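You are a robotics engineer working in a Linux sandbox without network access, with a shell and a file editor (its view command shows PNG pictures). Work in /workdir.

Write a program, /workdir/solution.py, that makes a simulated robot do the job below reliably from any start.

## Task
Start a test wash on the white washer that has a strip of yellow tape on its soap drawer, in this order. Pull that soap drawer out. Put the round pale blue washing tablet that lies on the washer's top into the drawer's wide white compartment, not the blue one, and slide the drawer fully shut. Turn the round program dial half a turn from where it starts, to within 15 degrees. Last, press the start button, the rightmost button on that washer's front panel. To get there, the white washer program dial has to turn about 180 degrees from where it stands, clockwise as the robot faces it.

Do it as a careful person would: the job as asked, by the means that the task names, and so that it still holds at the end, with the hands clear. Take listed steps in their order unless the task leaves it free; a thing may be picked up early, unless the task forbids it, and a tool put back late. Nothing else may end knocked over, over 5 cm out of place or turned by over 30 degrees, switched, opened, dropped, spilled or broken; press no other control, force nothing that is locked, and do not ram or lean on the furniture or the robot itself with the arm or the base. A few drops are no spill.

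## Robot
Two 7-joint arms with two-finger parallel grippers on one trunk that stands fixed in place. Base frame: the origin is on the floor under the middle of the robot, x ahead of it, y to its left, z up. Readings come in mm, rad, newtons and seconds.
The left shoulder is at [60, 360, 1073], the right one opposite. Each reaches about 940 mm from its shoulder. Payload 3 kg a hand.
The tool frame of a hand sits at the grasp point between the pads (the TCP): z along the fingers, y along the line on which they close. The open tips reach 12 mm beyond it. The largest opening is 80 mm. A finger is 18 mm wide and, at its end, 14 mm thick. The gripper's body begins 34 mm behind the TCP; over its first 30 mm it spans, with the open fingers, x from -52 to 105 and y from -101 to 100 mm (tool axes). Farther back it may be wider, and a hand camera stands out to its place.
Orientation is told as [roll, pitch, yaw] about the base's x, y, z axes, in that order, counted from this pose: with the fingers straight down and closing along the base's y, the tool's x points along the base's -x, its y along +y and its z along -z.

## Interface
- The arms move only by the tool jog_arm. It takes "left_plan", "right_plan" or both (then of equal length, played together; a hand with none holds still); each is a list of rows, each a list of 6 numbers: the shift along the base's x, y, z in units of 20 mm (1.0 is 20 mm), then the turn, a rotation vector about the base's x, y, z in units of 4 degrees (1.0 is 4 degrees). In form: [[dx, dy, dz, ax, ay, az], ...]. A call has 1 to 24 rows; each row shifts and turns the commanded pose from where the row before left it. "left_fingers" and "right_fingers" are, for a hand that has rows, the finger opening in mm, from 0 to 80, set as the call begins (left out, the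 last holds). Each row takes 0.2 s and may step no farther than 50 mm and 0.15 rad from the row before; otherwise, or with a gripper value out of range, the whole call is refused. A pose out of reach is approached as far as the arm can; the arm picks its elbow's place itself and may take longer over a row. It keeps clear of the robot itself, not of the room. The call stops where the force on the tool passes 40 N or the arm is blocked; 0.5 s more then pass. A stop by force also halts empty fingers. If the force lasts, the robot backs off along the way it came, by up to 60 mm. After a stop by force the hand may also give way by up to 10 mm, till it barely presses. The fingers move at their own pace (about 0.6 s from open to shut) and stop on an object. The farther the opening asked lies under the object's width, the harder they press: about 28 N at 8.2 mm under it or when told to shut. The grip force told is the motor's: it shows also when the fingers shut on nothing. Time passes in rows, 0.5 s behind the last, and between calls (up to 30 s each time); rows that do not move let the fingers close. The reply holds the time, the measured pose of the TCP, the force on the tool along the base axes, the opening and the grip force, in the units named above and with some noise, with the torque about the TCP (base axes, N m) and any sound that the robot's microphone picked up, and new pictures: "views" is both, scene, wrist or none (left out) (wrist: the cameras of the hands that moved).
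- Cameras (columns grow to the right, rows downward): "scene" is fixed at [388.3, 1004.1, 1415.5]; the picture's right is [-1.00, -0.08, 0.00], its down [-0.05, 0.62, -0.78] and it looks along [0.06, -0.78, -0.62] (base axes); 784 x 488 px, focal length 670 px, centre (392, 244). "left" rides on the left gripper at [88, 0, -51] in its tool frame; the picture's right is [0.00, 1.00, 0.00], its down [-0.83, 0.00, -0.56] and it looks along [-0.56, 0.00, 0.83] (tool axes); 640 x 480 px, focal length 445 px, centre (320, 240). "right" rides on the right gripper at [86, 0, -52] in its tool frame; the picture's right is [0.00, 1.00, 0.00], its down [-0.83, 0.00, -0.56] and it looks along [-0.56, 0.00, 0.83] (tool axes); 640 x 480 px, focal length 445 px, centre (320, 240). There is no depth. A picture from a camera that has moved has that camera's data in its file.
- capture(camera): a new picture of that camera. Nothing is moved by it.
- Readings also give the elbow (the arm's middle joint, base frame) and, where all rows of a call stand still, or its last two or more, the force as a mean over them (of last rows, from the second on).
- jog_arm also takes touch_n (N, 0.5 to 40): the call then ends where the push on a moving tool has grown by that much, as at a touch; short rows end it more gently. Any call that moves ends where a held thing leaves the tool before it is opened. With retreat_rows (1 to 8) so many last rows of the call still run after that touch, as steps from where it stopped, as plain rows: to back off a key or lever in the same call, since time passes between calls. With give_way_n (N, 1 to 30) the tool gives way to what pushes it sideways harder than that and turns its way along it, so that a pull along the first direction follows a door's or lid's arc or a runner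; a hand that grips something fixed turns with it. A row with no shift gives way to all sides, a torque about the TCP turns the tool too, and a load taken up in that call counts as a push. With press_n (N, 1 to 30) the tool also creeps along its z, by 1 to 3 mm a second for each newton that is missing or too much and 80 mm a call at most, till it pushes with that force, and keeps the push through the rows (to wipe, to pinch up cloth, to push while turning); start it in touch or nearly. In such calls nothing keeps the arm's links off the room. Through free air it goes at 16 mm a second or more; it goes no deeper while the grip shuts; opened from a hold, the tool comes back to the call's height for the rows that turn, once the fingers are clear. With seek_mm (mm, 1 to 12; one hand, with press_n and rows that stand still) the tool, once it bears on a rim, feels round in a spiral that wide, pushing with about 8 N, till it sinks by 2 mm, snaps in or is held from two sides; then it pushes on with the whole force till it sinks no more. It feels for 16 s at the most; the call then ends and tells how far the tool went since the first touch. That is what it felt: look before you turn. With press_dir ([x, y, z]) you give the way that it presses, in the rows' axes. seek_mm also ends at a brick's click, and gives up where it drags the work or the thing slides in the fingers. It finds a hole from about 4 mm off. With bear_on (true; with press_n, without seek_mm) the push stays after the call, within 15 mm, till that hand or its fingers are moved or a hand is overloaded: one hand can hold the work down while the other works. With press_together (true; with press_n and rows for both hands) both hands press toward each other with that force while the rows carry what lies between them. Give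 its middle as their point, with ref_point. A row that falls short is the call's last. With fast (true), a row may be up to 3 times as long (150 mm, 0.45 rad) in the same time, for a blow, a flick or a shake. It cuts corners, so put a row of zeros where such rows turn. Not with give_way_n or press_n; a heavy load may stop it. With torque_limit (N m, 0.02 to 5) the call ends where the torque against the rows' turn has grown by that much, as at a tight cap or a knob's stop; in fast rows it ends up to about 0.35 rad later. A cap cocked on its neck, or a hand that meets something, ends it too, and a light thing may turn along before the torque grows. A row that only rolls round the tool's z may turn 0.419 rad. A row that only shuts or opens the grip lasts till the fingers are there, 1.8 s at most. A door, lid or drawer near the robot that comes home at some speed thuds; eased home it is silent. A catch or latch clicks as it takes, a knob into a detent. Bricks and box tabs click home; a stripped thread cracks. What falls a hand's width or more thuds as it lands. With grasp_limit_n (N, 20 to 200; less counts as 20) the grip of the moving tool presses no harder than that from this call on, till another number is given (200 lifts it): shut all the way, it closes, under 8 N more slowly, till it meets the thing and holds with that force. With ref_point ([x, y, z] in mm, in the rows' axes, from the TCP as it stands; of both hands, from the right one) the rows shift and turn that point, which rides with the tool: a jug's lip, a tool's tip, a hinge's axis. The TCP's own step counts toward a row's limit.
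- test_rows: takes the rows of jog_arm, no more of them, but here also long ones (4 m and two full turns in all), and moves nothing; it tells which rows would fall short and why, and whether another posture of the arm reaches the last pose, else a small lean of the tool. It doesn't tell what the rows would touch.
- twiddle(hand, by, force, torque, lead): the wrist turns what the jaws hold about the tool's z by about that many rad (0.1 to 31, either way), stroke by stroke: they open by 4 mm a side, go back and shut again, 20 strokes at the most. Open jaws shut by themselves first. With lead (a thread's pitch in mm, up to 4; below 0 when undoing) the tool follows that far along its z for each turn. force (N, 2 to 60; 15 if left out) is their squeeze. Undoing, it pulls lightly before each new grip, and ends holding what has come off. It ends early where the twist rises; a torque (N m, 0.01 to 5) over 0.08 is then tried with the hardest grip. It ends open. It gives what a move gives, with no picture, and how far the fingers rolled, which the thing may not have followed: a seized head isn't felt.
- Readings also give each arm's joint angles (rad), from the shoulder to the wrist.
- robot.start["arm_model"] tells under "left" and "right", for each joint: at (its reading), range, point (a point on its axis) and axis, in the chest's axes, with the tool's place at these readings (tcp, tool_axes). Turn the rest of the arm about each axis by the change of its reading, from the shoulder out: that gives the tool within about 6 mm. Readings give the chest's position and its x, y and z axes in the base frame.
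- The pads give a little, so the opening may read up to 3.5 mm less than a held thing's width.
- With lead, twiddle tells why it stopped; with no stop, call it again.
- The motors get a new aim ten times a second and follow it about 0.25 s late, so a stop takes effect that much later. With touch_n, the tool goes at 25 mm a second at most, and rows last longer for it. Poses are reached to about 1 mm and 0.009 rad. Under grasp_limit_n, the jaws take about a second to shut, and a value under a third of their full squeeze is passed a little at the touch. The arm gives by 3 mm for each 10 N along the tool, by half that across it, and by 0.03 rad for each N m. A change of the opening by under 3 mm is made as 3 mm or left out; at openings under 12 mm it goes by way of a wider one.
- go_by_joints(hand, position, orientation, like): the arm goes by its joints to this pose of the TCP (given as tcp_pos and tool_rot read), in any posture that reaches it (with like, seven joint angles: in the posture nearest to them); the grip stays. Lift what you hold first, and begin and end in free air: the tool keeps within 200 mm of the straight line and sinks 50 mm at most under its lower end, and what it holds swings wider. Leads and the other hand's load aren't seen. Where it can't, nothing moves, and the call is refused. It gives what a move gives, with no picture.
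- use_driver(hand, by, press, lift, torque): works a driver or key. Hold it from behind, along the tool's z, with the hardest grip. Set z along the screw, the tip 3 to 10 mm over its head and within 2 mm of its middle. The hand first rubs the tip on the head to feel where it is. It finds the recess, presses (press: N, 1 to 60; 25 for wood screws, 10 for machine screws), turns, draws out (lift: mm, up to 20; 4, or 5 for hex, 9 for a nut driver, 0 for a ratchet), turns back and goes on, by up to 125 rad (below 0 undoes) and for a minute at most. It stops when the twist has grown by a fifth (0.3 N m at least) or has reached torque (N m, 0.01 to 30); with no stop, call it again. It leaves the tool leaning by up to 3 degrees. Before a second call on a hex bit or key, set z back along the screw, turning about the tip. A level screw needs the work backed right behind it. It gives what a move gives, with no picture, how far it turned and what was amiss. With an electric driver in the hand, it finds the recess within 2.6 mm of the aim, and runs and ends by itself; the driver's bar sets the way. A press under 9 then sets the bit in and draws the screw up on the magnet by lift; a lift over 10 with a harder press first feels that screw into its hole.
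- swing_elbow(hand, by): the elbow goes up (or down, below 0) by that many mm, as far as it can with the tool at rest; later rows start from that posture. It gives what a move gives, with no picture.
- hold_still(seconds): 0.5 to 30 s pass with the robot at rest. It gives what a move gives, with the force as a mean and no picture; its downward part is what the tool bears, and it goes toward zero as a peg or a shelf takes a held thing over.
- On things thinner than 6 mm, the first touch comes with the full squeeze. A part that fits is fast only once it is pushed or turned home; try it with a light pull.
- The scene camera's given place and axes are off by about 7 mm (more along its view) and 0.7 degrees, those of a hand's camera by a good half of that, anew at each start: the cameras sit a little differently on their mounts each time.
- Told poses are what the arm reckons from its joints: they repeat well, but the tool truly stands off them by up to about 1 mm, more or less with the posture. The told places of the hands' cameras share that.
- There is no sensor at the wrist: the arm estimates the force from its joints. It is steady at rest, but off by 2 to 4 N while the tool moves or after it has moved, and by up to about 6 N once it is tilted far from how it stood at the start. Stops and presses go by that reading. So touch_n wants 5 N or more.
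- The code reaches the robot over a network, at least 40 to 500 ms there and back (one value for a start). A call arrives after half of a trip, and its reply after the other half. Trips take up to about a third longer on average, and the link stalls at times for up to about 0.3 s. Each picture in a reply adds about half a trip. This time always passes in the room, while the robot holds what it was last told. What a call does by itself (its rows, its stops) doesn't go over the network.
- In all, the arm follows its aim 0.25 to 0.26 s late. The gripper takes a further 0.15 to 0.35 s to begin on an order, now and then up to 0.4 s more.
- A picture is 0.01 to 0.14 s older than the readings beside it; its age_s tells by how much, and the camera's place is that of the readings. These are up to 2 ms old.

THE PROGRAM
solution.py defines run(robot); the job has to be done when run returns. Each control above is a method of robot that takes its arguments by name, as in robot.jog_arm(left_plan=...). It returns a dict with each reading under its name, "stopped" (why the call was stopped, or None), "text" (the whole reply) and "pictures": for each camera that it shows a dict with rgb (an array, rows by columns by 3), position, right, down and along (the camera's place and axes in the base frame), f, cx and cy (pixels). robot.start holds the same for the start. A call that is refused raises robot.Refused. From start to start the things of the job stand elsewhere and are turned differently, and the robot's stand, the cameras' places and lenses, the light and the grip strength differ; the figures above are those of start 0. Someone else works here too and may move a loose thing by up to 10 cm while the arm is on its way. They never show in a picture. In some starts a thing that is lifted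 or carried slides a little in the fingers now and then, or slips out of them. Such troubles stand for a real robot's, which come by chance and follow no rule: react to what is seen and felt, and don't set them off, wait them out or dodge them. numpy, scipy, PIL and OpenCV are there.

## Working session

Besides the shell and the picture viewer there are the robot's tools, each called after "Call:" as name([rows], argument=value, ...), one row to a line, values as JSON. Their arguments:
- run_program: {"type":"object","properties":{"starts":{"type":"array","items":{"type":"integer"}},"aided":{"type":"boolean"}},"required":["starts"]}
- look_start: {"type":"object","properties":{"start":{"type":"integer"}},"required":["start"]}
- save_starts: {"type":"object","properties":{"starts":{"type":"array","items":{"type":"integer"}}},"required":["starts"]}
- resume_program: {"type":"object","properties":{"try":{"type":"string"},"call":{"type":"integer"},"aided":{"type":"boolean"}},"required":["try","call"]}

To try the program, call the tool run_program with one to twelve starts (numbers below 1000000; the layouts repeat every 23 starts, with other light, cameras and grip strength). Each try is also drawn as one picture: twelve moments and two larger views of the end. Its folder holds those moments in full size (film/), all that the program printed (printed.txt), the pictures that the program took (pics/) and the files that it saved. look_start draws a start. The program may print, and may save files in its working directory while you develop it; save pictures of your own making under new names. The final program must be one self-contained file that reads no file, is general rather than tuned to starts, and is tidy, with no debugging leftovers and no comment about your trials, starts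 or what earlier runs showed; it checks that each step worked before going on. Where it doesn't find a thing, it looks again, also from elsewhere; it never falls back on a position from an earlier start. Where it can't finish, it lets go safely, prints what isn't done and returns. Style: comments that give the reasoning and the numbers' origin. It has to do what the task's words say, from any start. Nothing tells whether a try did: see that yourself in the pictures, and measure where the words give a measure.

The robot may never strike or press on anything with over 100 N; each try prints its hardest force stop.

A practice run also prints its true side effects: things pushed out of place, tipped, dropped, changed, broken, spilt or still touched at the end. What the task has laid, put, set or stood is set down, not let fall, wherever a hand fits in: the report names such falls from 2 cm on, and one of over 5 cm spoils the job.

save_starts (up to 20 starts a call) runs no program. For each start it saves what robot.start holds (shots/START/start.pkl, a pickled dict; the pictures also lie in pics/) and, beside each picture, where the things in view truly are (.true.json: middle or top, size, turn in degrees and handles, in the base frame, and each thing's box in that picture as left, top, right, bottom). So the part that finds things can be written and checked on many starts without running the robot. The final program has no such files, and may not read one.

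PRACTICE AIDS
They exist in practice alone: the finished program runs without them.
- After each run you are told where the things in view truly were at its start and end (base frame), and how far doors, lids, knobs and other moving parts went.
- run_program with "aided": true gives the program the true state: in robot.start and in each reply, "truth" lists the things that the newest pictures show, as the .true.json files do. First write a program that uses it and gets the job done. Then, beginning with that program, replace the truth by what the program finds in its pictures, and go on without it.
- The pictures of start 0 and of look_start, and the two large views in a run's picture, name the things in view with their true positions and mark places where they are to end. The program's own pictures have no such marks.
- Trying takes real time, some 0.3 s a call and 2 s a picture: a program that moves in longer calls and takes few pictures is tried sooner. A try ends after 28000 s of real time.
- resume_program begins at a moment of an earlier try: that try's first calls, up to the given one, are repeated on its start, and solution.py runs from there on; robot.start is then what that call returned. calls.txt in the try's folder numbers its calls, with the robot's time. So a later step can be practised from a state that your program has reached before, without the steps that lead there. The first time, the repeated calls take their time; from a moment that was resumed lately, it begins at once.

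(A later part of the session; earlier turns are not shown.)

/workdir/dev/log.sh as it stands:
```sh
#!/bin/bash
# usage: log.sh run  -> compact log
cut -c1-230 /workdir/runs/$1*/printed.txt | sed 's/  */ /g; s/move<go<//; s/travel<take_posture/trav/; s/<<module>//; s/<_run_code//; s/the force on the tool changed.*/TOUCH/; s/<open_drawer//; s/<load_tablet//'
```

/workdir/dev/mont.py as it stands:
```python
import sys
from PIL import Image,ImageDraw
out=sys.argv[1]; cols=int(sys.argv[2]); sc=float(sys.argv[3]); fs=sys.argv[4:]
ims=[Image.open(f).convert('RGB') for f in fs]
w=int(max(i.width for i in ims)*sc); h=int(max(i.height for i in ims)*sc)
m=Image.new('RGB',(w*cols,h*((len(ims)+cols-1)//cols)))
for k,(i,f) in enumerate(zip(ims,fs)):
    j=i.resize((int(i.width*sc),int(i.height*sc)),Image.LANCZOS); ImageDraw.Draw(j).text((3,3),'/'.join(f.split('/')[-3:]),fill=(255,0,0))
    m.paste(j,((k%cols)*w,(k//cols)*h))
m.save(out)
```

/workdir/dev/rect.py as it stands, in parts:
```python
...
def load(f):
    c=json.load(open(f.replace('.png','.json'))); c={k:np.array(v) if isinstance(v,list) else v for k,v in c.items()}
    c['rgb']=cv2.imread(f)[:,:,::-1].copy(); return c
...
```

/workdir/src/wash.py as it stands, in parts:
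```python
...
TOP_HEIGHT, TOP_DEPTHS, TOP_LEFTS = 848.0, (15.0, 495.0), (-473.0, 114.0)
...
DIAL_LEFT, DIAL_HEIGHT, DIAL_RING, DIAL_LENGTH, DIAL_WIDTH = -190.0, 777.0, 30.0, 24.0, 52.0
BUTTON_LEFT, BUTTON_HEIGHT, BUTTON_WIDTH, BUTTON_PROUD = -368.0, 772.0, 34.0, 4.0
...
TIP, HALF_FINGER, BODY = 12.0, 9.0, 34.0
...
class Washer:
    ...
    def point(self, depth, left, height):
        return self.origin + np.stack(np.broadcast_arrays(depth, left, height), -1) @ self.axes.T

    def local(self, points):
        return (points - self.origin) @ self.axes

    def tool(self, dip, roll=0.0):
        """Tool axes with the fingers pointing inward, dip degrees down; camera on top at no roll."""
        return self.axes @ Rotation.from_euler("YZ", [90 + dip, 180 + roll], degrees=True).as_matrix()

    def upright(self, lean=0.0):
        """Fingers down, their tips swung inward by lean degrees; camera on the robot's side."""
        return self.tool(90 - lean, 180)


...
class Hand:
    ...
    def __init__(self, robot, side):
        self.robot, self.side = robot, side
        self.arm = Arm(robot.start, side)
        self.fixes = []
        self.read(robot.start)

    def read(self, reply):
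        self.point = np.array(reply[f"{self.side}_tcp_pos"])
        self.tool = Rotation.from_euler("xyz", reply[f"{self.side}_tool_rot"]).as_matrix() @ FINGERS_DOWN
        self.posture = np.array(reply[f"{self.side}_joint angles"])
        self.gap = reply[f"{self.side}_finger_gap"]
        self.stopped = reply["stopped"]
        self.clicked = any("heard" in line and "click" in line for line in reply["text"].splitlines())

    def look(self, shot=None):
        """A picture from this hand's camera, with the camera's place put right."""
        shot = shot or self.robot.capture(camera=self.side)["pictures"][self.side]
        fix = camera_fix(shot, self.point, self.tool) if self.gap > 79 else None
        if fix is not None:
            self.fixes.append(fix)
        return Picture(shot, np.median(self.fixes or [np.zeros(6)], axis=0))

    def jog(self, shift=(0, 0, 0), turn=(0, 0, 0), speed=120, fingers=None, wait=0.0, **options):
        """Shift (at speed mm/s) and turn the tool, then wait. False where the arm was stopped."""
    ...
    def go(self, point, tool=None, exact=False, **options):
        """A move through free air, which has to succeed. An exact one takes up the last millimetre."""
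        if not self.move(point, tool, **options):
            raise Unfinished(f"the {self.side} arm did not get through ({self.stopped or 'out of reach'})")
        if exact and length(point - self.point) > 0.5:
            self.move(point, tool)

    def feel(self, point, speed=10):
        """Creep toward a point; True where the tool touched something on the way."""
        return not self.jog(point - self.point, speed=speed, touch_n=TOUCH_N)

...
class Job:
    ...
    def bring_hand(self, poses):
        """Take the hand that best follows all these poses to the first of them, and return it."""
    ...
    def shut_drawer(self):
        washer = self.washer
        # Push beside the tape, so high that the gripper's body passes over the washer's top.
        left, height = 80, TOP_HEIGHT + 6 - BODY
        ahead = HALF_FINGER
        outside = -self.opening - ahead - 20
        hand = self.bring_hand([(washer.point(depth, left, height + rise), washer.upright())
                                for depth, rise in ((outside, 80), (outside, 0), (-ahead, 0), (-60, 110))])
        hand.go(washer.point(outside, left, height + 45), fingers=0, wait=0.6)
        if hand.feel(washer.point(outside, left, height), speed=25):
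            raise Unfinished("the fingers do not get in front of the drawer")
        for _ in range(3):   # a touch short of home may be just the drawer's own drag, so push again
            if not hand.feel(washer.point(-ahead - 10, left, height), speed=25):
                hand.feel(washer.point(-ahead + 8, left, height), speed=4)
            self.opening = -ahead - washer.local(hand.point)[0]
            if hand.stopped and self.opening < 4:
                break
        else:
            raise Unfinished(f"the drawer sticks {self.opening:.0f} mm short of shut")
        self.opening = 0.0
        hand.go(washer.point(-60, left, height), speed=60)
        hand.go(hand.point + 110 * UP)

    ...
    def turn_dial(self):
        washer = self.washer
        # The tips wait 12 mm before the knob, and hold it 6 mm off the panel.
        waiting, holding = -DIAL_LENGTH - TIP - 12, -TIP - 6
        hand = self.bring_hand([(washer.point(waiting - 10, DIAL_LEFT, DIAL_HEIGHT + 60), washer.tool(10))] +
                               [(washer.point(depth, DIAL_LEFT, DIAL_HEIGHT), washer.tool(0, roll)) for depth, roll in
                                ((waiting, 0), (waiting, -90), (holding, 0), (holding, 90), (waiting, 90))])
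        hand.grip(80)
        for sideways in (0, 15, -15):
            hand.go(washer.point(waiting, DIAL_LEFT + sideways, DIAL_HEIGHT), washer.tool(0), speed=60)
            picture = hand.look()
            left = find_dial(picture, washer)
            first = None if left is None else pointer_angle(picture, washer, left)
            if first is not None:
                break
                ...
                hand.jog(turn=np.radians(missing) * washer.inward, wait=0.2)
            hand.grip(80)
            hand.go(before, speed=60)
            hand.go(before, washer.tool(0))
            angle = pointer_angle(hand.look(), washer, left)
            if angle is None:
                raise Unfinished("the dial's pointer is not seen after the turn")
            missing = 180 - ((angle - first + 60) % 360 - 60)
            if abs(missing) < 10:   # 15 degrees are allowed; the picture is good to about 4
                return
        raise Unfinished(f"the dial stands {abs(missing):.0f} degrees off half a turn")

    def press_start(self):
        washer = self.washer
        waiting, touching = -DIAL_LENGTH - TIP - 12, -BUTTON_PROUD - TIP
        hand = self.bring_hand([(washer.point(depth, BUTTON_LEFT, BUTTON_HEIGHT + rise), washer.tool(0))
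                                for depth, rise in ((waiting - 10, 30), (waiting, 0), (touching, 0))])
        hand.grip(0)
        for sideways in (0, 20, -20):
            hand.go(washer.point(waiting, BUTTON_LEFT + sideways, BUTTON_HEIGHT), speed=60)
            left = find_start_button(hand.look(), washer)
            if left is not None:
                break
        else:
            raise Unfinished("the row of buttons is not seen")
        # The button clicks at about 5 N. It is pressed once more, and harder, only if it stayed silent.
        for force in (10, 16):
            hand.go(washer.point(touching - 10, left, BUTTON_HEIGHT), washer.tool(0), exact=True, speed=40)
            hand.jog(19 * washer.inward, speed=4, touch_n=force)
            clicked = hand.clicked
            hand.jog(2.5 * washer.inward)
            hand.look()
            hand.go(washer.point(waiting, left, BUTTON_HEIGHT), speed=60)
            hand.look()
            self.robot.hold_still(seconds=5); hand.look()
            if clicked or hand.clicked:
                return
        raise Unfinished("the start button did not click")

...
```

```bash
cd /workdir; python3 - <<'EOF'
import re
p='src/wash.py'; s=open(p).read()
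def rep(a,b):
    global s
    assert s.count(a)==1,(s.count(a),a)
    s=s.replace(a,b)
rep('''        self.fixes = []
        self.read(robot.start)''','''        self.fixes, self.clicks = [], 0
        self.read(robot.start)''')
rep('''        self.clicked = any("heard" in line and "click" in line for line in reply["text"].splitlines())''',
'''        self.clicks += any("heard" in line and "click" in line for line in reply["text"].splitlines())''')
rep('''        for force in (10, 16):
            hand.go(washer.point(touching - 10, left, BUTTON_HEIGHT), washer.tool(0), exact=True, speed=40)
            hand.jog(19 * washer.inward, speed=4, touch_n=force)
            clicked = hand.clicked
            hand.jog(2.5 * washer.inward)
            hand.look()
            hand.go(washer.point(waiting, left, BUTTON_HEIGHT), speed=60)
            hand.look()
            self.robot.hold_still(seconds=5); hand.look()
            if clicked or hand.clicked:
                return
''','''        clicks = hand.clicks
        for force in (10, 16):
            hand.go(washer.point(touching - 10, left, BUTTON_HEIGHT), washer.tool(0), exact=True, speed=40)
            hand.jog(19 * washer.inward, speed=4, touch_n=force)
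            hand.jog(2.5 * washer.inward)   # to the end of its stroke; the arm gives, so this adds 8 N at most
            hand.go(washer.point(waiting, left, BUTTON_HEIGHT), speed=60)
            if hand.clicks > clicks:
                return
''')
rep('''        left, height = 80, TOP_HEIGHT + 6 - BODY
        ahead = HALF_FINGER
        outside = -self.opening - ahead - 20
        hand = self.bring_hand([(washer.point(depth, left, height + rise), washer.upright())
                                for depth, rise in ((outside, 80), (outside, 0), (-ahead, 0), (-60, 110))])''',
'''        left, height = 80, TOP_HEIGHT + 6 - BODY
        home = -HALF_FINGER
        outside = home - self.opening - 20
        hand = self.bring_hand([(washer.point(depth, left, height + rise), washer.upright())
                                for depth, rise in ((outside, 80), (outside, 0), (home, 0), (-60, 110))])''')
rep('''            if not hand.feel(washer.point(-ahead - 10, left, height), speed=25):
                hand.feel(washer.point(-ahead + 8, left, height), speed=4)
            self.opening = -ahead - washer.local(hand.point)[0]''',
'''            if not hand.feel(washer.point(home - 10, left, height), speed=25):
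                hand.feel(washer.point(home + 8, left, height), speed=4)
            self.opening = home - washer.local(hand.point)[0]''')
rep('''        hand = self.bring_hand([(washer.point(waiting - 10, DIAL_LEFT, DIAL_HEIGHT + 60), washer.tool(10))] +
                               [(washer.point(depth, DIAL_LEFT, DIAL_HEIGHT), washer.tool(0, roll)) for depth, roll in
                                ((waiting, 0), (waiting, -90), (holding, 0), (holding, 90), (waiting, 90))])''',
'''        clear = washer.point(waiting - 10, DIAL_LEFT, DIAL_HEIGHT + 60), washer.tool(10)
        hand = self.bring_hand([clear] + [
            (washer.point(depth, DIAL_LEFT, DIAL_HEIGHT), washer.tool(0, roll))
            for depth, roll in ((waiting, 0), (waiting, -90), (holding, 0), (holding, 90), (waiting, 90))])''')
rep('''            if abs(missing) < 10:   # 15 degrees are allowed; the picture is good to about 4
                return''','''            if abs(missing) < 10:   # 15 degrees are allowed; the picture is good to about 4
                hand.go(*clear)
                return''')
open(p,'w').write(s)
EOF
cat src/wash.py dev/debug.py > solution.py; python3 -c "import ast;ast.parse(open('solution.py').read())"; cat summ.py | head -30
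```

```text
import pickle,json,numpy as np
from PIL import Image
for s in range(23):
    d=pickle.load(open(f'shots/{s}/start.pkl','rb'))
    T={}
    for c in ('scene','left','right'):
        for t in json.load(open(f'shots/{s}/pics/000_{c}.true.json'))['things']: T[t['name']]=t
    g=lambda n:T.get(n,{})
    print(s,'L',d['left_tcp_pos'],'R',d['right_tcp_pos'],'drw',g('white washer soap drawer').get('handles'),g('white washer soap drawer').get('axis'),'tab',g('washing tablet').get('centre'),g('washing tablet').get('size'),'dial',g('white washer program dial').get('pivot'),g('white washer program dial').get('now'),'btn',g('white washer start button').get('centre'),'tape',g('masking tape strip').get('centre'),g('masking tape strip').get('size'),g('masking tape strip').get('yaw'), len(T), d['pictures']['scene']['position'])
for c,(w,h) in (('scene',(392,244)),('left',(320,240)),('right',(320,240))):
    im=Image.new('RGB',(w*5,h*5))
    for s in range(23):
        d=pickle.load(open(f'shots/{s}/start.pkl','rb'))
        im.paste(Image.fromarray(d['pictures'][c]['rgb']).resize((w,h)),((s%5)*w,(s//5)*h))
    im.save(f'pics/all_{c}.png')
```

Call:
run_program(starts=[1,2,4,28], aided=true)

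```text
start 1: the program ran to its end; ended at 201 s after 107 calls; force stops 0; side effects: none; picture: runs/023_start1/film.png
truly, at the start (base frame, mm): white washer soap drawer middle [574.0, 531.0, 770.0], slid to 0.0 (shut 0.0, open 170.0); washing tablet middle [687.0, 395.0, 857.0], turned -90.0 degrees; white washer program dial middle [508.0, 331.0, 777.0], turned to 0.0 degrees (shut 0.0, open 324.0); white washer start button middle [517.0, 153.0, 772.0], slid to -0.0 (shut 0.0, open 2.0); white washer no spin button middle [517.0, 186.0, 772.0], slid to -0.0 (shut 0.0, open 2.0); white washer rinse plus button middle [517.0, 209.0, 772.0], slid to -0.0 (shut 0.0, open 2.0); masking tape strip middle [518.0, 522.0, 792.0], turned -90.0 degrees
truly, at the end (base frame, mm): white washer soap drawer middle [574.0, 531.0, 770.0], slid to -0.0 (shut 0.0, open 170.0); washing tablet middle [621.0, 560.0, 755.0], turned -90.0 degrees; white washer program dial middle [508.0, 331.0, 777.0], turned to 180.5 degrees (shut 0.0, open 324.0); white washer start button middle [517.0, 153.0, 772.0], slid to -0.0 (shut 0.0, open 2.0); white washer no spin button middle [517.0, 186.0, 772.0], slid to -0.0 (shut 0.0, open 2.0); white washer rinse plus button middle [517.0, 209.0, 772.0], slid to -0.0 (shut 0.0, open 2.0); masking tape strip middle [518.0, 522.0, 792.0], turned -90.0 degrees; white washer softener bay middle [658.0, 466.0, 771.0], slid to -0.0 (shut 0.0, open 12.0); white washer door middle [526.0, 337.0, 468.0], turned to 0.0 degrees (shut 0.0, open 135.0)
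truly, parts that move: white washer soap drawer slides from 0 (shut) to 170 (open) mm: 0 at the start, 0 to 170 on the way, -0 at the end; white washer program dial turns from 0 (shut) to 324 (open) degrees: 0 at the start, 0 to 180.5 on the way, 180.5 at the end; white washer start button slides from 0 (shut) to 2 (open) mm: -0 at the start, -0 to 2 on the way, -0 at the end; white washer no spin button slides from 0 (shut) to 2 (open) mm: -0 at the start, -0 to -0 on the way, -0 at the end; white washer rinse plus button slides from 0 (shut) to 2 (open) mm: -0 at the start, -0 to -0 on the way, -0 at the end; white washer door turns from 0 (shut) to 135 (open) degrees: 0 at the start, 0 to 0 on the way, 0 at the end; white washer softener bay slides from 0 (shut) to 12 (open) mm: -0 at the start, -0 to -0 on the way, -0 at the end; white washer drum turns from 0 (shut) to 360 (open) degrees: -0 at the start, -0 to -0 on the way, -0 at the end
  [ -57.5 -190.2  836.5] F [-1.8  0.4 -3.3] g 80.0 q [ 1.22  1.14  0.06  1.18 -1.7   1.25 -0.84]
Done: turn the dial.
       > best_postures [(0.97, '[ 0.77  0.63  0.05  2.64 -2.33  1.68  0.07]'), (0.92, '[ 1.34  0.7  -0.4   2.6  -2.15  1.42  0.24]'), (0.89, '[-1.27 -0.98  2.35  2.56 -1.98  1.03  0.42]')]
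       > best_postures [(1.37, '[ 1.26  0.89 -0.08  1.86 -1.88  1.38 -0.35]'), (1.3, '[ 1.71  1.02 -0.58  1.85 -1.58  1.05 -0.31]'), (1.3, '[ 0.74  0.97  0.48  1.89 -2.21  1.71 -0.49]')]
       > free_route (2, '[ 1.26  0.89 -0.08  1.86 -1.88  1.38 -0.35]')
 179.7 r travel<take_posture<bring_hand         [ -87.3 -194.4  887.8] F [-1.1  0.7 -3.9] g 80.0 q [ 1.24  0.89  0.02  1.51 -1.89  1.1  -0.55]
 181.3 r travel<take_posture<bring_hand         [ -57.5 -368.4  802. ] F [-2.4  0.6 -3.2] g 80.0 q [ 1.27  0.89 -0.09  1.86 -1.88  1.38 -0.34]
 182.6 r move<go<bring_hand                     [ -58.6 -367.8  802. ] F [-1.8  0.8 -2.8] g 80.0 q [ 1.27  0.9  -0.09  1.85 -1.87  1.38 -0.35]
 185.3 r grip<press_start<<module>              [ -58.6 -367.8  801.9] F [-1.7  0.6 -2.8] g 0.0 q [ 1.27  0.9  -0.09  1.85 -1.87  1.38 -0.35]
 186.7 r move<go<press_start                    [ -47.7 -367.9  772.2] F [-2.8  1.1 -2.8] g 0.0 q [ 1.26  0.98 -0.09  1.78 -1.88  1.38 -0.33]
       > find_start_button -367.75
 188.7 r move<go<press_start                    [ -26.2 -368.   771.3] F [-3.  -0.7 -2.6] g 0.0 q [ 1.23  1.   -0.11  1.75 -1.91  1.34 -0.34]
 189.7 r move<go<press_start                    [ -26.7 -367.8  771.8] F [-2.8 -1.  -2.5] g 0.0 q [ 1.23  0.99 -0.11  1.75 -1.91  1.34 -0.34]
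 194.8 r press_start<<module><_run_code         [ -14.8 -367.3  772.3] F [-5.3  0.7 -2.6] g 0.0 q [ 1.22  1.   -0.12  1.73 -1.92  1.33 -0.34] heard: click stopped in row 21 (right hand): the force on the tool changed by as much as was asked; the commanded pose now lies on the row's line, as far along as the tool g
 195.8 r press_start<<module><_run_code         [ -14.1 -367.5  772.5] F [-9.3  0.4 -2. ] g 0.0 q [ 1.22  1.   -0.12  1.73 -1.92  1.32 -0.34]
 197.2 r move<go<press_start                    [ -45.  -367.4  771.7] F [-1.3  0.7 -3.1] g 0.0 q [ 1.26  0.98 -0.1   1.78 -1.89  1.37 -0.33]
Done: press start.
 198.7 r move<withdraw<<module>                 [ -65.7 -367.8  771.4] F [-2.   1.1 -3.5] g 0.0 q [ 1.28  0.97 -0.08  1.81 -1.86  1.4  -0.32]
 200.9 r move<withdraw<<module>                 [ -65.7 -367.8  851.5] F [-1.6 -0.1 -3.6] g 0.0 q [ 1.29  0.76 -0.09  1.95 -1.87  1.37 -0.39]

start 2: the program ran to its end; ended at 175 s after 110 calls; force stops 0; side effects: none; picture: runs/023_start2/film.png
truly, at the start (base frame, mm): white washer soap drawer middle [573.0, 532.0, 770.0], slid to 0.0 (shut 0.0, open 170.0); washing tablet middle [687.0, 395.0, 857.0], turned -90.0 degrees; white washer program dial middle [508.0, 331.0, 777.0], turned to 0.0 degrees (shut 0.0, open 324.0); white washer start button middle [517.0, 153.0, 772.0], slid to -0.0 (shut 0.0, open 2.0); masking tape strip middle [518.0, 522.0, 792.0], turned -90.0 degrees; white washer no spin button middle [517.0, 186.0, 772.0], slid to -0.0 (shut 0.0, open 2.0); white washer rinse plus button middle [517.0, 209.0, 772.0], slid to -0.0 (shut 0.0, open 2.0)
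truly, at the end (base frame, mm): white washer soap drawer middle [573.0, 532.0, 770.0], slid to -0.0 (shut 0.0, open 170.0); washing tablet middle [619.0, 559.0, 755.0], turned -97.0 degrees; white washer program dial middle [508.0, 331.0, 777.0], turned to 180.2 degrees (shut 0.0, open 324.0); white washer start button middle [517.0, 153.0, 772.0], slid to -0.0 (shut 0.0, open 2.0); white washer no spin button middle [517.0, 186.0, 772.0], slid to -0.0 (shut 0.0, open 2.0); white washer rinse plus button middle [517.0, 209.0, 772.0], slid to -0.0 (shut 0.0, open 2.0); masking tape strip middle [518.0, 522.0, 792.0], turned -90.0 degrees; white washer softener bay middle [658.0, 466.0, 771.0], slid to -0.0 (shut 0.0, open 12.0); white washer door middle [526.0, 337.0, 468.0], turned to 0.0 degrees (shut 0.0, open 135.0)
truly, parts that move: white washer soap drawer slides from 0 (shut) to 170 (open) mm: 0 at the start, 0 to 170 on the way, -0 at the end; white washer program dial turns from 0 (shut) to 324 (open) degrees: 0 at the start, 0 to 180.2 on the way, 180.2 at the end; white washer start button slides from 0 (shut) to 2 (open) mm: -0 at the start, -0 to 2 on the way, -0 at the end; white washer no spin button slides from 0 (shut) to 2 (open) mm: -0 at the start, -0 to -0 on the way, -0 at the end; white washer rinse plus button slides from 0 (shut) to 2 (open) mm: -0 at the start, -0 to -0 on the way, -0 at the end; white washer door turns from 0 (shut) to 135 (open) degrees: 0 at the start, 0 to 0 on the way, 0 at the end; white washer softener bay slides from 0 (shut) to 12 (open) mm: -0 at the start, -0 to -0 on the way, -0 at the end; white washer drum turns from 0 (shut) to 360 (open) degrees: -0 at the start, -0 to -0 on the way, -0 at the end
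        [ -57.7 -189.2  836.3] F [ 0.1 -0.8  1.3] g 80.0 q [ 1.23  1.14  0.04  1.19 -1.7   1.23 -0.84]
Done: turn the dial.
       > best_postures [(0.97, '[ 0.77  0.63  0.05  2.63 -2.32  1.67  0.06]'), (0.92, '[ 1.34  0.7  -0.4   2.6  -2.14  1.41  0.23]'), (0.9, '[-1.27 -0.99  2.35  2.56 -1.97  1.03  0.41]')]
       > best_postures [(1.37, '[ 1.28  0.89 -0.1   1.86 -1.88  1.36 -0.34]'), (1.31, '[ 0.8   0.95  0.41  1.89 -2.18  1.66 -0.46]'), (1.23, '[ 1.92  1.18 -0.83  1.85 -1.4   0.84 -0.31]')]
       > free_route (2, '[ 1.28  0.89 -0.1   1.86 -1.88  1.36 -0.34]')
 157.1 r travel<take_posture<bring_hand         [ -87.  -194.3  886.3] F [ 0.4 -1.3  2.2] g 80.0 q [ 1.25  0.89 -0.01  1.51 -1.89  1.09 -0.55]
 158.4 r travel<take_posture<bring_hand         [ -57.6 -367.7  801.7] F [-0.8 -0.6  1.4] g 80.0 q [ 1.28  0.89 -0.11  1.86 -1.88  1.36 -0.34]
 159.3 r move<go<bring_hand                     [ -58.4 -368.6  801.9] F [-0.7 -0.8  1.9] g 80.0 q [ 1.28  0.89 -0.11  1.86 -1.88  1.36 -0.34]
 161.9 r grip<press_start<<module>              [ -58.2 -368.4  802.3] F [-0.7 -2.5  2.1] g 0.0 q [ 1.29  0.89 -0.11  1.86 -1.88  1.36 -0.34]
 163.1 r move<go<press_start                    [ -47.9 -368.   771.6] F [ 0.  -0.3  2.4] g 0.0 q [ 1.27  0.98 -0.11  1.79 -1.89  1.36 -0.32]
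       > find_start_button -368.5
 164.4 r move<go<press_start                    [ -26.2 -368.9  771.6] F [-0.3  0.5  1.2] g 0.0 q [ 1.24  1.   -0.13  1.76 -1.91  1.33 -0.33]
 165.2 r move<go<press_start                    [ -25.6 -368.   772.7] F [0.1 0.1 1.2] g 0.0 q [ 1.24  0.99 -0.13  1.76 -1.91  1.32 -0.34]
 169.6 r press_start<<module><_run_code         [ -15.9 -367.9  772.2] F [-3.6 -0.4  2. ] g 0.0 q [ 1.23  1.   -0.13  1.74 -1.92  1.31 -0.34] heard: click stopped in row 19 (right hand): the force on the tool changed by as much as was asked; the commanded pose now lies on the row's line, as far along as the tool g
 170.3 r press_start<<module><_run_code         [ -15.2 -368.1  772.4] F [-7.9 -2.6  2.8] g 0.0 q [ 1.23  1.   -0.13  1.74 -1.92  1.31 -0.34]
 171.7 r move<go<press_start                    [ -45.4 -368.1  772.1] F [-1.   0.5  0.5] g 0.0 q [ 1.26  0.98 -0.11  1.79 -1.89  1.35 -0.33]
Done: press start.
 172.9 r move<withdraw<<module>                 [ -65.8 -368.7  772.3] F [0.1 0.2 1.8] g 0.0 q [ 1.29  0.96 -0.1   1.82 -1.87  1.38 -0.32]
 174.8 r move<withdraw<<module>                 [ -65.4 -368.7  851.5] F [-0.1 -0.2  1.8] g 0.0 q [ 1.3   0.76 -0.11  1.95 -1.87  1.35 -0.39]

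start 4: the program ran to its end; ended at 180 s after 107 calls; force stops 0; side effects: none; picture: runs/023_start4/film.png
truly, at the start (base frame, mm): white washer soap drawer middle [573.0, 532.0, 770.0], slid to 0.0 (shut 0.0, open 170.0); washing tablet middle [687.0, 395.0, 857.0], turned -90.0 degrees; white washer program dial middle [508.0, 331.0, 777.0], turned to 0.0 degrees (shut 0.0, open 324.0); white washer start button middle [517.0, 153.0, 772.0], slid to -0.0 (shut 0.0, open 2.0); white washer no spin button middle [517.0, 186.0, 772.0], slid to -0.0 (shut 0.0, open 2.0); white washer rinse plus button middle [517.0, 209.0, 772.0], slid to -0.0 (shut 0.0, open 2.0); masking tape strip middle [518.0, 522.0, 792.0], turned -90.0 degrees
truly, at the end (base frame, mm): white washer soap drawer middle [573.0, 532.0, 770.0], slid to -0.0 (shut 0.0, open 170.0); washing tablet middle [616.0, 559.0, 755.0], turned -90.0 degrees; white washer program dial middle [508.0, 331.0, 777.0], turned to 180.2 degrees (shut 0.0, open 324.0); white washer start button middle [517.0, 153.0, 772.0], slid to -0.0 (shut 0.0, open 2.0); white washer no spin button middle [517.0, 186.0, 772.0], slid to -0.0 (shut 0.0, open 2.0); white washer rinse plus button middle [517.0, 209.0, 772.0], slid to -0.0 (shut 0.0, open 2.0); masking tape strip middle [518.0, 522.0, 792.0], turned -90.0 degrees; white washer softener bay middle [658.0, 466.0, 771.0], slid to -0.0 (shut 0.0, open 12.0); white washer door middle [526.0, 337.0, 468.0], turned to 0.0 degrees (shut 0.0, open 135.0)
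truly, parts that move: white washer soap drawer slides from 0 (shut) to 170 (open) mm: 0 at the start, 0 to 170 on the way, -0 at the end; white washer program dial turns from 0 (shut) to 324 (open) degrees: 0 at the start, 0 to 180.3 on the way, 180.2 at the end; white washer start button slides from 0 (shut) to 2 (open) mm: -0 at the start, -0 to 2 on the way, -0 at the end; white washer no spin button slides from 0 (shut) to 2 (open) mm: -0 at the start, -0 to -0 on the way, -0 at the end; white washer rinse plus button slides from 0 (shut) to 2 (open) mm: -0 at the start, -0 to -0 on the way, -0 at the end; white washer door turns from 0 (shut) to 135 (open) degrees: 0 at the start, 0 to 0 on the way, 0 at the end; white washer softener bay slides from 0 (shut) to 12 (open) mm: -0 at the start, -0 to -0 on the way, -0 at the end; white washer drum turns from 0 (shut) to 360 (open) degrees: -0 at the start, -0 to -0 on the way, -0 at the end
      [ -58.2 -190.5  836.8] F [-0.4 -1.2  0.6] g 80.1 q [ 1.22  1.13  0.05  1.19 -1.71  1.24 -0.84]
Done: turn the dial.
       > best_postures [(0.97, '[ 0.77  0.63  0.05  2.63 -2.32  1.67  0.07]'), (0.92, '[ 1.34  0.7  -0.4   2.6  -2.15  1.42  0.24]'), (0.89, '[-1.28 -0.99  2.35  2.56 -1.97  1.03  0.42]')]
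       > best_postures [(1.38, '[ 1.26  0.89 -0.08  1.86 -1.89  1.38 -0.35]'), (1.3, '[ 1.71  1.02 -0.58  1.84 -1.59  1.05 -0.3 ]'), (1.3, '[ 0.74  0.97  0.47  1.89 -2.22  1.7  -0.49]')]
       > free_route (2, '[ 1.26  0.89 -0.08  1.86 -1.89  1.38 -0.35]')
 160.6 r travel<take_posture<bring_hand         [ -85.6 -195.5  888.3] F [ 0.9 -1.1 -0.9] g 80.1 q [ 1.24  0.88  0.01  1.52 -1.91  1.09 -0.55]
 162.0 r travel<take_posture<bring_hand         [ -57.4 -368.1  802.7] F [0.6 0.4 0.2] g 80.1 q [ 1.27  0.89 -0.09  1.86 -1.89  1.37 -0.34]
 163.0 r move<go<bring_hand                     [ -58.3 -368.5  801.6] F [ 1.3 -1.1  0.9] g 80.1 q [ 1.27  0.9  -0.09  1.85 -1.87  1.38 -0.36]
 165.7 r grip<press_start<<module>              [ -58.3 -368.4  801.7] F [ 1.2 -1.1  0.9] g 0.0 q [ 1.27  0.9  -0.09  1.85 -1.87  1.38 -0.36]
 167.0 r move<go<press_start                    [ -47.5 -366.9  772.3] F [ 0.9 -1.7  1. ] g 0.0 q [ 1.25  0.98 -0.09  1.78 -1.88  1.38 -0.34]
       > find_start_button -369.0
 168.6 r move<go<press_start                    [ -26.5 -369.4  771.8] F [-0.2 -1.2 -0.5] g 0.0 q [ 1.23  0.99 -0.11  1.76 -1.92  1.34 -0.33]
 169.6 r move<go<press_start                    [ -25.6 -369.1  771.8] F [-0.1 -1.9  0.4] g 0.0 q [ 1.23  0.99 -0.11  1.75 -1.92  1.33 -0.34]
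 174.4 r press_start<<module><_run_code         [ -15.4 -368.9  771.5] F [-2.3 -0.2  0.3] g 0.0 q [ 1.22  1.   -0.12  1.74 -1.93  1.32 -0.35] heard: click stopped in row 21 (right hand): the force on the tool changed by as much as was asked; the commanded pose now lies on the row's line, as far along as the tool g
 175.3 r press_start<<module><_run_code         [ -15.  -368.9  771.5] F [-6.2 -0.6  1.2] g 0.0 q [ 1.22  1.   -0.12  1.74 -1.93  1.32 -0.35]
 176.7 r move<go<press_start                    [ -45.1 -368.7  772.4] F [ 1.6 -1.3  0.3] g 0.0 q [ 1.25  0.98 -0.1   1.79 -1.89  1.36 -0.34]
Done: press start.
 178.2 r move<withdraw<<module>                 [ -65.4 -369.4  772.5] F [ 1.5 -1.3  1. ] g 0.0 q [ 1.28  0.96 -0.08  1.82 -1.87  1.39 -0.33]
 180.2 r move<withdraw<<module>                 [ -65.7 -369.4  852.4] F [ 1.6 -0.8 -2.1] g 0.0 q [ 1.28  0.75 -0.09  1.95 -1.87  1.36 -0.4 ]

start 28: the program ran to its end; ended at 191 s after 92 calls; force stops 0; side effects: none; picture: runs/023_start28/film.png
truly, at the start (base frame, mm): white washer soap drawer middle [711.0, -29.0, 770.0], slid to 0.0 (shut 0.0, open 170.0); washing tablet middle [694.0, -206.0, 857.0], turned -135.0 degrees; white washer program dial middle [522.0, -125.0, 777.0], turned to 0.0 degrees (shut 0.0, open 324.0); white washer start button middle [403.0, -257.0, 772.0], slid to -0.0 (shut 0.0, open 2.0); masking tape strip middle [665.0, 3.0, 792.0], turned -135.0 degrees; white washer no spin button middle [426.0, -234.0, 772.0], slid to -0.0 (shut 0.0, open 2.0); white washer rinse plus button middle [442.0, -217.0, 772.0], slid to -0.0 (shut 0.0, open 2.0)
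truly, at the end (base frame, mm): white washer soap drawer middle [711.0, -29.0, 770.0], slid to -0.0 (shut 0.0, open 170.0); washing tablet middle [760.0, -45.0, 755.0], turned -135.0 degrees; white washer program dial middle [522.0, -125.0, 777.0], turned to 179.9 degrees (shut 0.0, open 324.0); white washer start button middle [403.0, -257.0, 772.0], slid to -0.0 (shut 0.0, open 2.0); white washer rinse plus button middle [442.0, -217.0, 772.0], slid to -0.0 (shut 0.0, open 2.0); white washer no spin button middle [426.0, -234.0, 772.0], slid to -0.0 (shut 0.0, open 2.0); masking tape strip middle [665.0, 3.0, 792.0], turned -135.0 degrees; white washer softener bay middle [724.0, -136.0, 771.0], slid to -0.0 (shut 0.0, open 12.0); white washer door middle [540.0, -133.0, 468.0], turned to 0.0 degrees (shut 0.0, open 135.0)
truly, parts that move: white washer soap drawer slides from 0 (shut) to 170 (open) mm: 0 at the start, 0 to 170 on the way, -0 at the end; white washer program dial turns from 0 (shut) to 324 (open) degrees: 0 at the start, 0 to 179.9 on the way, 179.9 at the end; white washer start button slides from 0 (shut) to 2 (open) mm: -0 at the start, -0 to -0 on the way, -0 at the end; white washer no spin button slides from 0 (shut) to 2 (open) mm: -0 at the start, -0 to -0 on the way, -0 at the end; white washer rinse plus button slides from 0 (shut) to 2 (open) mm: -0 at the start, -0 to -0 on the way, -0 at the end; white washer door turns from 0 (shut) to 135 (open) degrees: 0 at the start, 0 to 0 on the way, 0 at the end; white washer softener bay slides from 0 (shut) to 12 (open) mm: -0 at the start, -0 to -0 on the way, -0 at the end
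1.01  0.61 -0.07  2.17 -1.35  1.42 -0.37]
 152.3 r move<go<bring_hand                     [ -59.3 -189.8  836.7] F [ 2.7  0.5 -1.8] g 0.0 q [ 1.01  0.61 -0.07  2.17 -1.35  1.42 -0.36]
 155.0 r grip<turn_dial<<module>                [ -58.9 -190.   836.9] F [ 2.4  1.  -1.8] g 80.1 q [ 1.01  0.61 -0.07  2.17 -1.35  1.42 -0.35]
 157.2 r move<go<turn_dial                      [ -47.2 -190.3  776.5] F [ 3.3  0.4 -0.9] g 80.1 q [ 1.05  0.88 -0.1   2.02 -1.37  1.54 -0.27]
       > camera_fix [-3.2  2.2 -0.8 -0.   0.   0.2]
       > find_dial -187.25
       > pointer_angle 0.0
 161.7 r move<go<turn_dial                      [ -48.5 -187.4  777. ] F [ 3.5 -0.7 -2. ] g 80.1 q [ 1.    0.88 -0.04  2.   -1.4   1.59 -1.84]
 162.8 r move<go<turn_dial                      [ -47.9 -186.6  777.1] F [ 3.9 -0.6 -1.6] g 80.1 q [ 0.99  0.88 -0.04  2.   -1.4   1.58 -1.83]
 165.4 r feel<turn_dial<<module>                [ -17.8 -188.   776.9] F [ 3.1 -0.1 -1.7] g 80.1 q [ 0.96  0.87 -0.07  2.02 -1.44  1.54 -1.82]
 167.9 r grip<turn_dial<<module>                [ -18.1 -188.   777.1] F [ 3.2 -0.2 -1.9] g 53.0 q [ 0.96  0.87 -0.07  2.02 -1.44  1.54 -1.82]
 173.7 r turn_dial<<module><_run_code           [ -18.2 -186.7  776.7] F [ 8.4  3.1 -0.3] g 53.0 q [ 1.04  0.88 -0.16  2.02 -1.4   1.49  0.96] heard: click, click, click, click
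 175.4 r turn_dial<<module><_run_code           [ -18.2 -186.7  776.9] F [ 9.1  3.5 -1.3] g 53.0 q [ 1.06  0.89 -0.17  2.02 -1.4   1.49  1.31]
 178.4 r grip<turn_dial<<module>                [ -18.2 -186.7  776.8] F [ 5.  -0.2 -1.3] g 80.1 q [ 1.06  0.89 -0.17  2.02 -1.4   1.49  1.31]
 180.0 r move<go<turn_dial                      [ -47.8 -188.2  777.1] F [ 4.5  0.3 -2.3] g 80.1 q [ 1.09  0.89 -0.14  2.01 -1.35  1.52  1.31]
 183.7 r move<go<turn_dial                      [ -48.2 -187.6  776.8] F [ 4.5  0.5 -0.8] g 80.1 q [ 1.02  0.88 -0.07  2.   -1.38  1.56 -0.27]
       > camera_fix [-3.4  2.7 -0.5 -0.  -0.   0.1]
       > pointer_angle None
Stopped: the dial's pointer is not seen after the turn. Not done: turn the dial, press start.
 186.6 r grip<withdraw<<module>                 [ -48.2 -187.5  777. ] F [ 4.5  0.6 -0.8] g 80.1 q [ 1.02  0.88 -0.07  2.   -1.38  1.56 -0.27]
 188.2 r move<withdraw<<module>                 [ -68.7 -187.7  777.3] F [ 4.1 -0.6 -0.9] g 80.1 q [ 1.04  0.88 -0.05  1.99 -1.35  1.59 -0.27]
 190.6 r move<withdraw<<module>                 [ -68.6 -187.7  857.1] F [ 4.1 -0.5 -1.7] g 80.1 q [ 1.05  0.66 -0.05  2.12 -1.36  1.61 -0.36]
```

```bash
cd /workdir; ls runs/023_start28/pics; cd runs/023_start28/pics; F=$(ls *_right.png | tail -2); echo $F; cd /workdir; python3 dev/mont.py pics/m.png 2 1.0 $(for f in $F; do echo runs/023_start28/pics/$f; done)
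```

```text
000_left.json
000_left.png
000_right.json
000_right.png
000_scene.json
000_scene.png
012_left.json
012_left.png
023_left.json
023_left.png
041_scene.json
041_scene.png
042_left.json
042_left.png
048_left.json
048_left.png
059_right.json
059_right.png
061_right.json
061_right.png
063_right.json
063_right.png
078_right.json
078_right.png
101_right.json
101_right.png
113_right.json
113_right.png
101_right.png 113_right.png
```

View /workdir/pics/m.png

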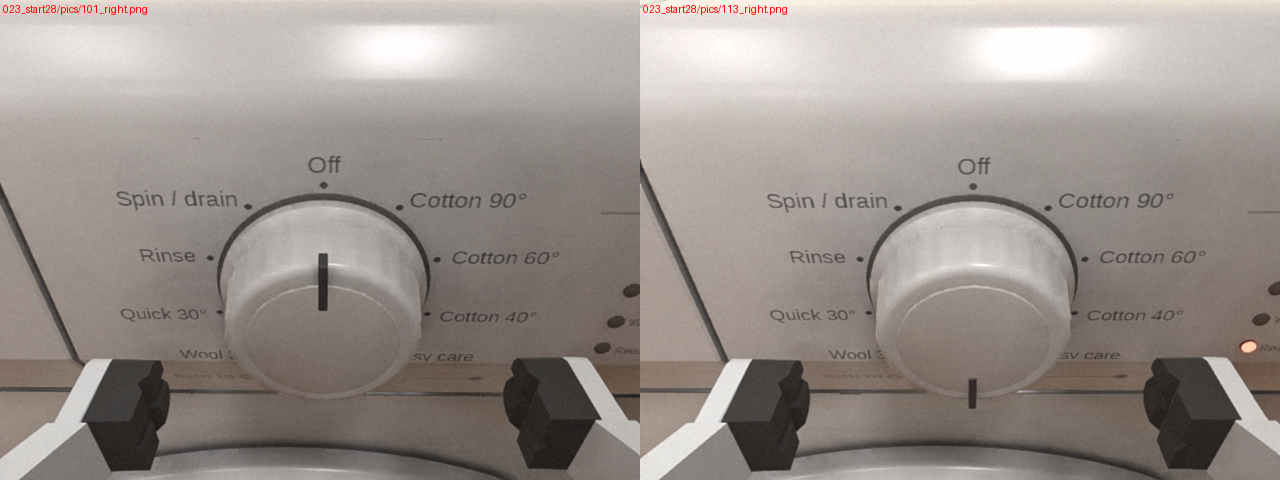

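```bash
cd /workdir; dev/log.sh 023_start28 | grep -n "fit_washer\|camera_fix\|find_dial\|pointer" ; cat runs/023_start28/pics/113_right.json; cat dev/tp.py | head -40; grep -o '"name": "white washer program dial"[^}]*}' shots/5/pics/000_scene.true.json | head -2; python3 -c "
import json
for t in json.load(open('shots/5/pics/000_scene.true.json'))['things']:
    if 'dial' in t['name'] or 'drawer' in t['name']: print(t)"
```

```text
3: > camera_fix None
4: > camera_fix [-3.5 3.6 -1.3 -0. 0. 0.2]
5: > fit_washer [666.71 9.31 -45.36]
20: > camera_fix None
21: > fit_washer [664.2 -1.78 -44.31]
54: > camera_fix [-2. 1.2 -1.9 -0. -0. 0. ]
67: > camera_fix [-3.6 3.7 -1.4 -0. -0. 0.2]
70: > camera_fix [-3.4 3.6 -1.7 -0. 0. 0.2]
73: > camera_fix [-3.2 3.8 -2.2 -0. 0. 0.2]
85: > camera_fix None
110: > camera_fix [-3.2 2.2 -0.8 -0. 0. 0.2]
111: > find_dial -187.25
112: > pointer_angle 0.0
122: > camera_fix [-3.4 2.7 -0.5 -0. -0. 0.1]
123: > pointer_angle None
124:Stopped: the dial's pointer is not seen after the turn. Not done: turn the dial, press start.
{"position": [461.6, -65.5, 863.3], "right": [-0.7024, -0.7118, 0.0012], "down": [-0.403, 0.3961, -0.825], "along": [0.5868, -0.58, -0.5651], "f": 445.2, "cx": 320.0, "cy": 240.0, "age_s": 0.03}import sys,pickle,json,time; sys.path.insert(0,'/workdir/src')
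from wash import *
np.set_printoptions(precision=2,suppress=True,linewidth=200)
def rpy2R(r): return Rotation.from_euler('xyz',r).as_matrix()@np.diag([-1.,1,-1])
for s in range(23):
    d=pickle.load(open(f'/workdir/shots/{s}/start.pkl','rb'))
    T={t['name']:t for cam in ('left','right','scene') for t in json.load(open(f'/workdir/shots/{s}/pics/000_{cam}.true.json'))['things']}
    t=T['white washer soap drawer']; n=-np.array(t['axis']); W=Washer(*t['handles'][0][:2],np.arctan2(n[1],n[0])); o=f'{s:2d}'
    t0=time.time()
    for cam in ('left','right','scene'):
        fix=np.zeros(6)
        if cam!='scene':
            f=camera_fix(d['pictures'][cam],np.array(d[cam+'_tcp_pos']),rpy2R(d[cam+'_tool_rot']))
            if f is None: o+=' NOFIX'
            else: fix=f
        p=Picture(d['pictures'][cam],fix); o+=f' |{cam[0]}'
        for g in tape_guesses(p):
            w=fit_washer(p,g); o+=f' g{(g.place-W.place)*[1,1,57.3]}'+(f' fit{(w.place-W.place)*[1,1,57.3]}' if w else ' nofit')
        tb=tablet_in(p,W,TOP_DEPTHS,TOP_LEFTS,TOP_HEIGHT)
        if tb is not None: o+=f' tab{(tb-T["washing tablet"]["centre"])[:2].round(1)}'
    print(o,round(time.time()-t0,1))
print(W.tool(0),W.upright(0),sep='\n')
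"name": "white washer program dial", "centre": [522.0, -125.0, 777.0], "handles": [[521.0, -123.0, 777.0]], "moves": "turns", "axis": [0.71, -0.71, 0.0], "pivot": [530.0, -133.0, 777.0], "now": 0.0, "shut_open": [0.0, 324.0], "box": [326, 265, 352, 305]}
{'name': 'white washer soap drawer', 'centre': [711.0, -29.0, 770.0], 'handles': [[665.0, 2.0, 778.0]], 'moves': 'slides', 'axis': [-0.71, 0.71, 0.0], 'now': 0.0, 'shut_open': [0.0, 170.0], 'box': [229, 299, 313, 486]}
{'name': 'white washer program dial', 'centre': [522.0, -125.0, 777.0], 'handles': [[521.0, -123.0, 777.0]], 'moves': 'turns', 'axis': [0.71, -0.71, 0.0], 'pivot': [530.0, -133.0, 777.0], 'now': 0.0, 'shut_open': [0.0, 324.0], 'box': [326, 265, 352, 305]}
```

```bash
cd /workdir; R=runs/023_start28/pics; python3 dev/mont.py pics/m.png 2 1.0 $R/000_left.png $R/012_left.png $R/042_left.png $R/078_right.png; for r in 023_start1 023_start2 023_start4; do dev/log.sh $r | grep "fit_washer\|camera_fix\|find_dial\|pointer\|drawer_op" | tr '\n' ' '; echo; done
```

```text
 > camera_fix [ 0.5 1.3 4.3 -0. -0. -0.1]  > camera_fix [-5. 1.3 -1.6 -0. -0.1 -0.1]  > fit_washer [516.9 518.24 -0.18]  > camera_fix None  > fit_washer [520.17 520.39 -0.3 ]  > drawer_opening 78.65727714662572  > camera_fix [ 0.3 1.3 3.8 -0. -0. -0.1]  > camera_fix [ 0.5 1.2 4.3 -0. -0. -0.1]  > camera_fix [ 0.4 1. 4.2 -0. -0. -0.1]  > camera_fix [ 0.6 1.3 4.4 -0. -0. -0.1]  > camera_fix None  > camera_fix [-5.3 1.1 -1.8 -0. -0.1 -0.1]  > find_dial -190.0  > pointer_angle 0.0  > camera_fix [-5.3 1.1 -1.9 -0. -0.1 -0.2]  > pointer_angle 181.0 
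 > camera_fix [ 1.6 1.8 0.9 -0. 0. -0.1]  > camera_fix [ 1.3 0.6 -1.1 -0. 0.1 0.1]  > fit_washer [516.72 521.24 0.41]  > camera_fix None  > fit_washer [518.18 521.11 0.35]  > drawer_opening 78.30866684169081  > camera_fix [ 1.6 1.9 0.3 -0. -0. -0.1]  > camera_fix [ 1.7 1.7 1. -0. 0. -0. ]  > camera_fix [ 2.1 1.5 0.8 -0. 0. -0.1]  > camera_fix [ 1.5 1.4 0.3 -0. 0. -0.1]  > camera_fix [ 1.9 2.1 0.4 -0. 0. -0. ]  > camera_fix [ 1.9 1.5 0.7 -0. 0. -0.1]  > camera_fix None  > camera_fix [ 1.4 -0.3 -1.3 0. 0.1 0.1]  > find_dial -190.25  > pointer_angle 0.0  > camera_fix [ 1.1 -0.4 -1. 0. 0.1 0.2]  > pointer_angle 179.0  > camera_fix None  > camera_fix [-3.5 3.6 -1.3 -0. 0. 0.2]  > fit_washer [666.71 9.31 -45.36]  > camera_fix None  > fit_washer [664.2 -1.78 -44.31]  > drawer_opening 76.91662264231572  > camera_fix [-2. 1.2 -1.9 -0. -0. 0. ]  > camera_fix [-3.6 3.7 -1.4 -0. -0. 0.2]  > camera_fix [-3.4 3.6 -1.7 -0. 0. 0.2]  > camera_fix [-3.2 3.8 -2.2 -0. 0. 0.2]  > camera_fix None  > camera_fix [-3.2 2.2 -0.8 -0. 0. 0.2]  > find_dial -187.25  > pointer_angle 0.0  > camera_fix [-3.4 2.7 -0.5 -0. -0. 0.1]  > pointer_angle None Stopped: the dial's pointer is not seen after the turn. Not done: turn the dial, press start. 
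 > camera_fix [ 2.2 -2.2 -0.4 0. 0.1 0.1]  > camera_fix [-1.3 0.4 0. -0. 0. 0.2]  > fit_washer [521.59 520.72 0.14]  > camera_fix [ 3.1 -2.7 0.1 0. 0.1 0. ]  > fit_washer [519.36 521.75 0.11]  > drawer_opening 78.10743351746919  > camera_fix [ 2.2 -2.5 -0.7 0. 0. 0.1]  > camera_fix [ 2.3 -2.5 -0.9 0. 0.1 0.1]  > camera_fix [ 2.3 -2.1 -0.7 0. 0.1 0.1]  > camera_fix [ 2.1 -2.5 -0.8 0. 0.1 0.1]  > camera_fix None  > camera_fix [-0.3 -1. 0.4 0. 0. 0.2]  > find_dial -190.5  > pointer_angle 0.0  > camera_fix [-0.5 -1.7 -0.6 0. 0. 0.1]  > pointer_angle 179.0 
```

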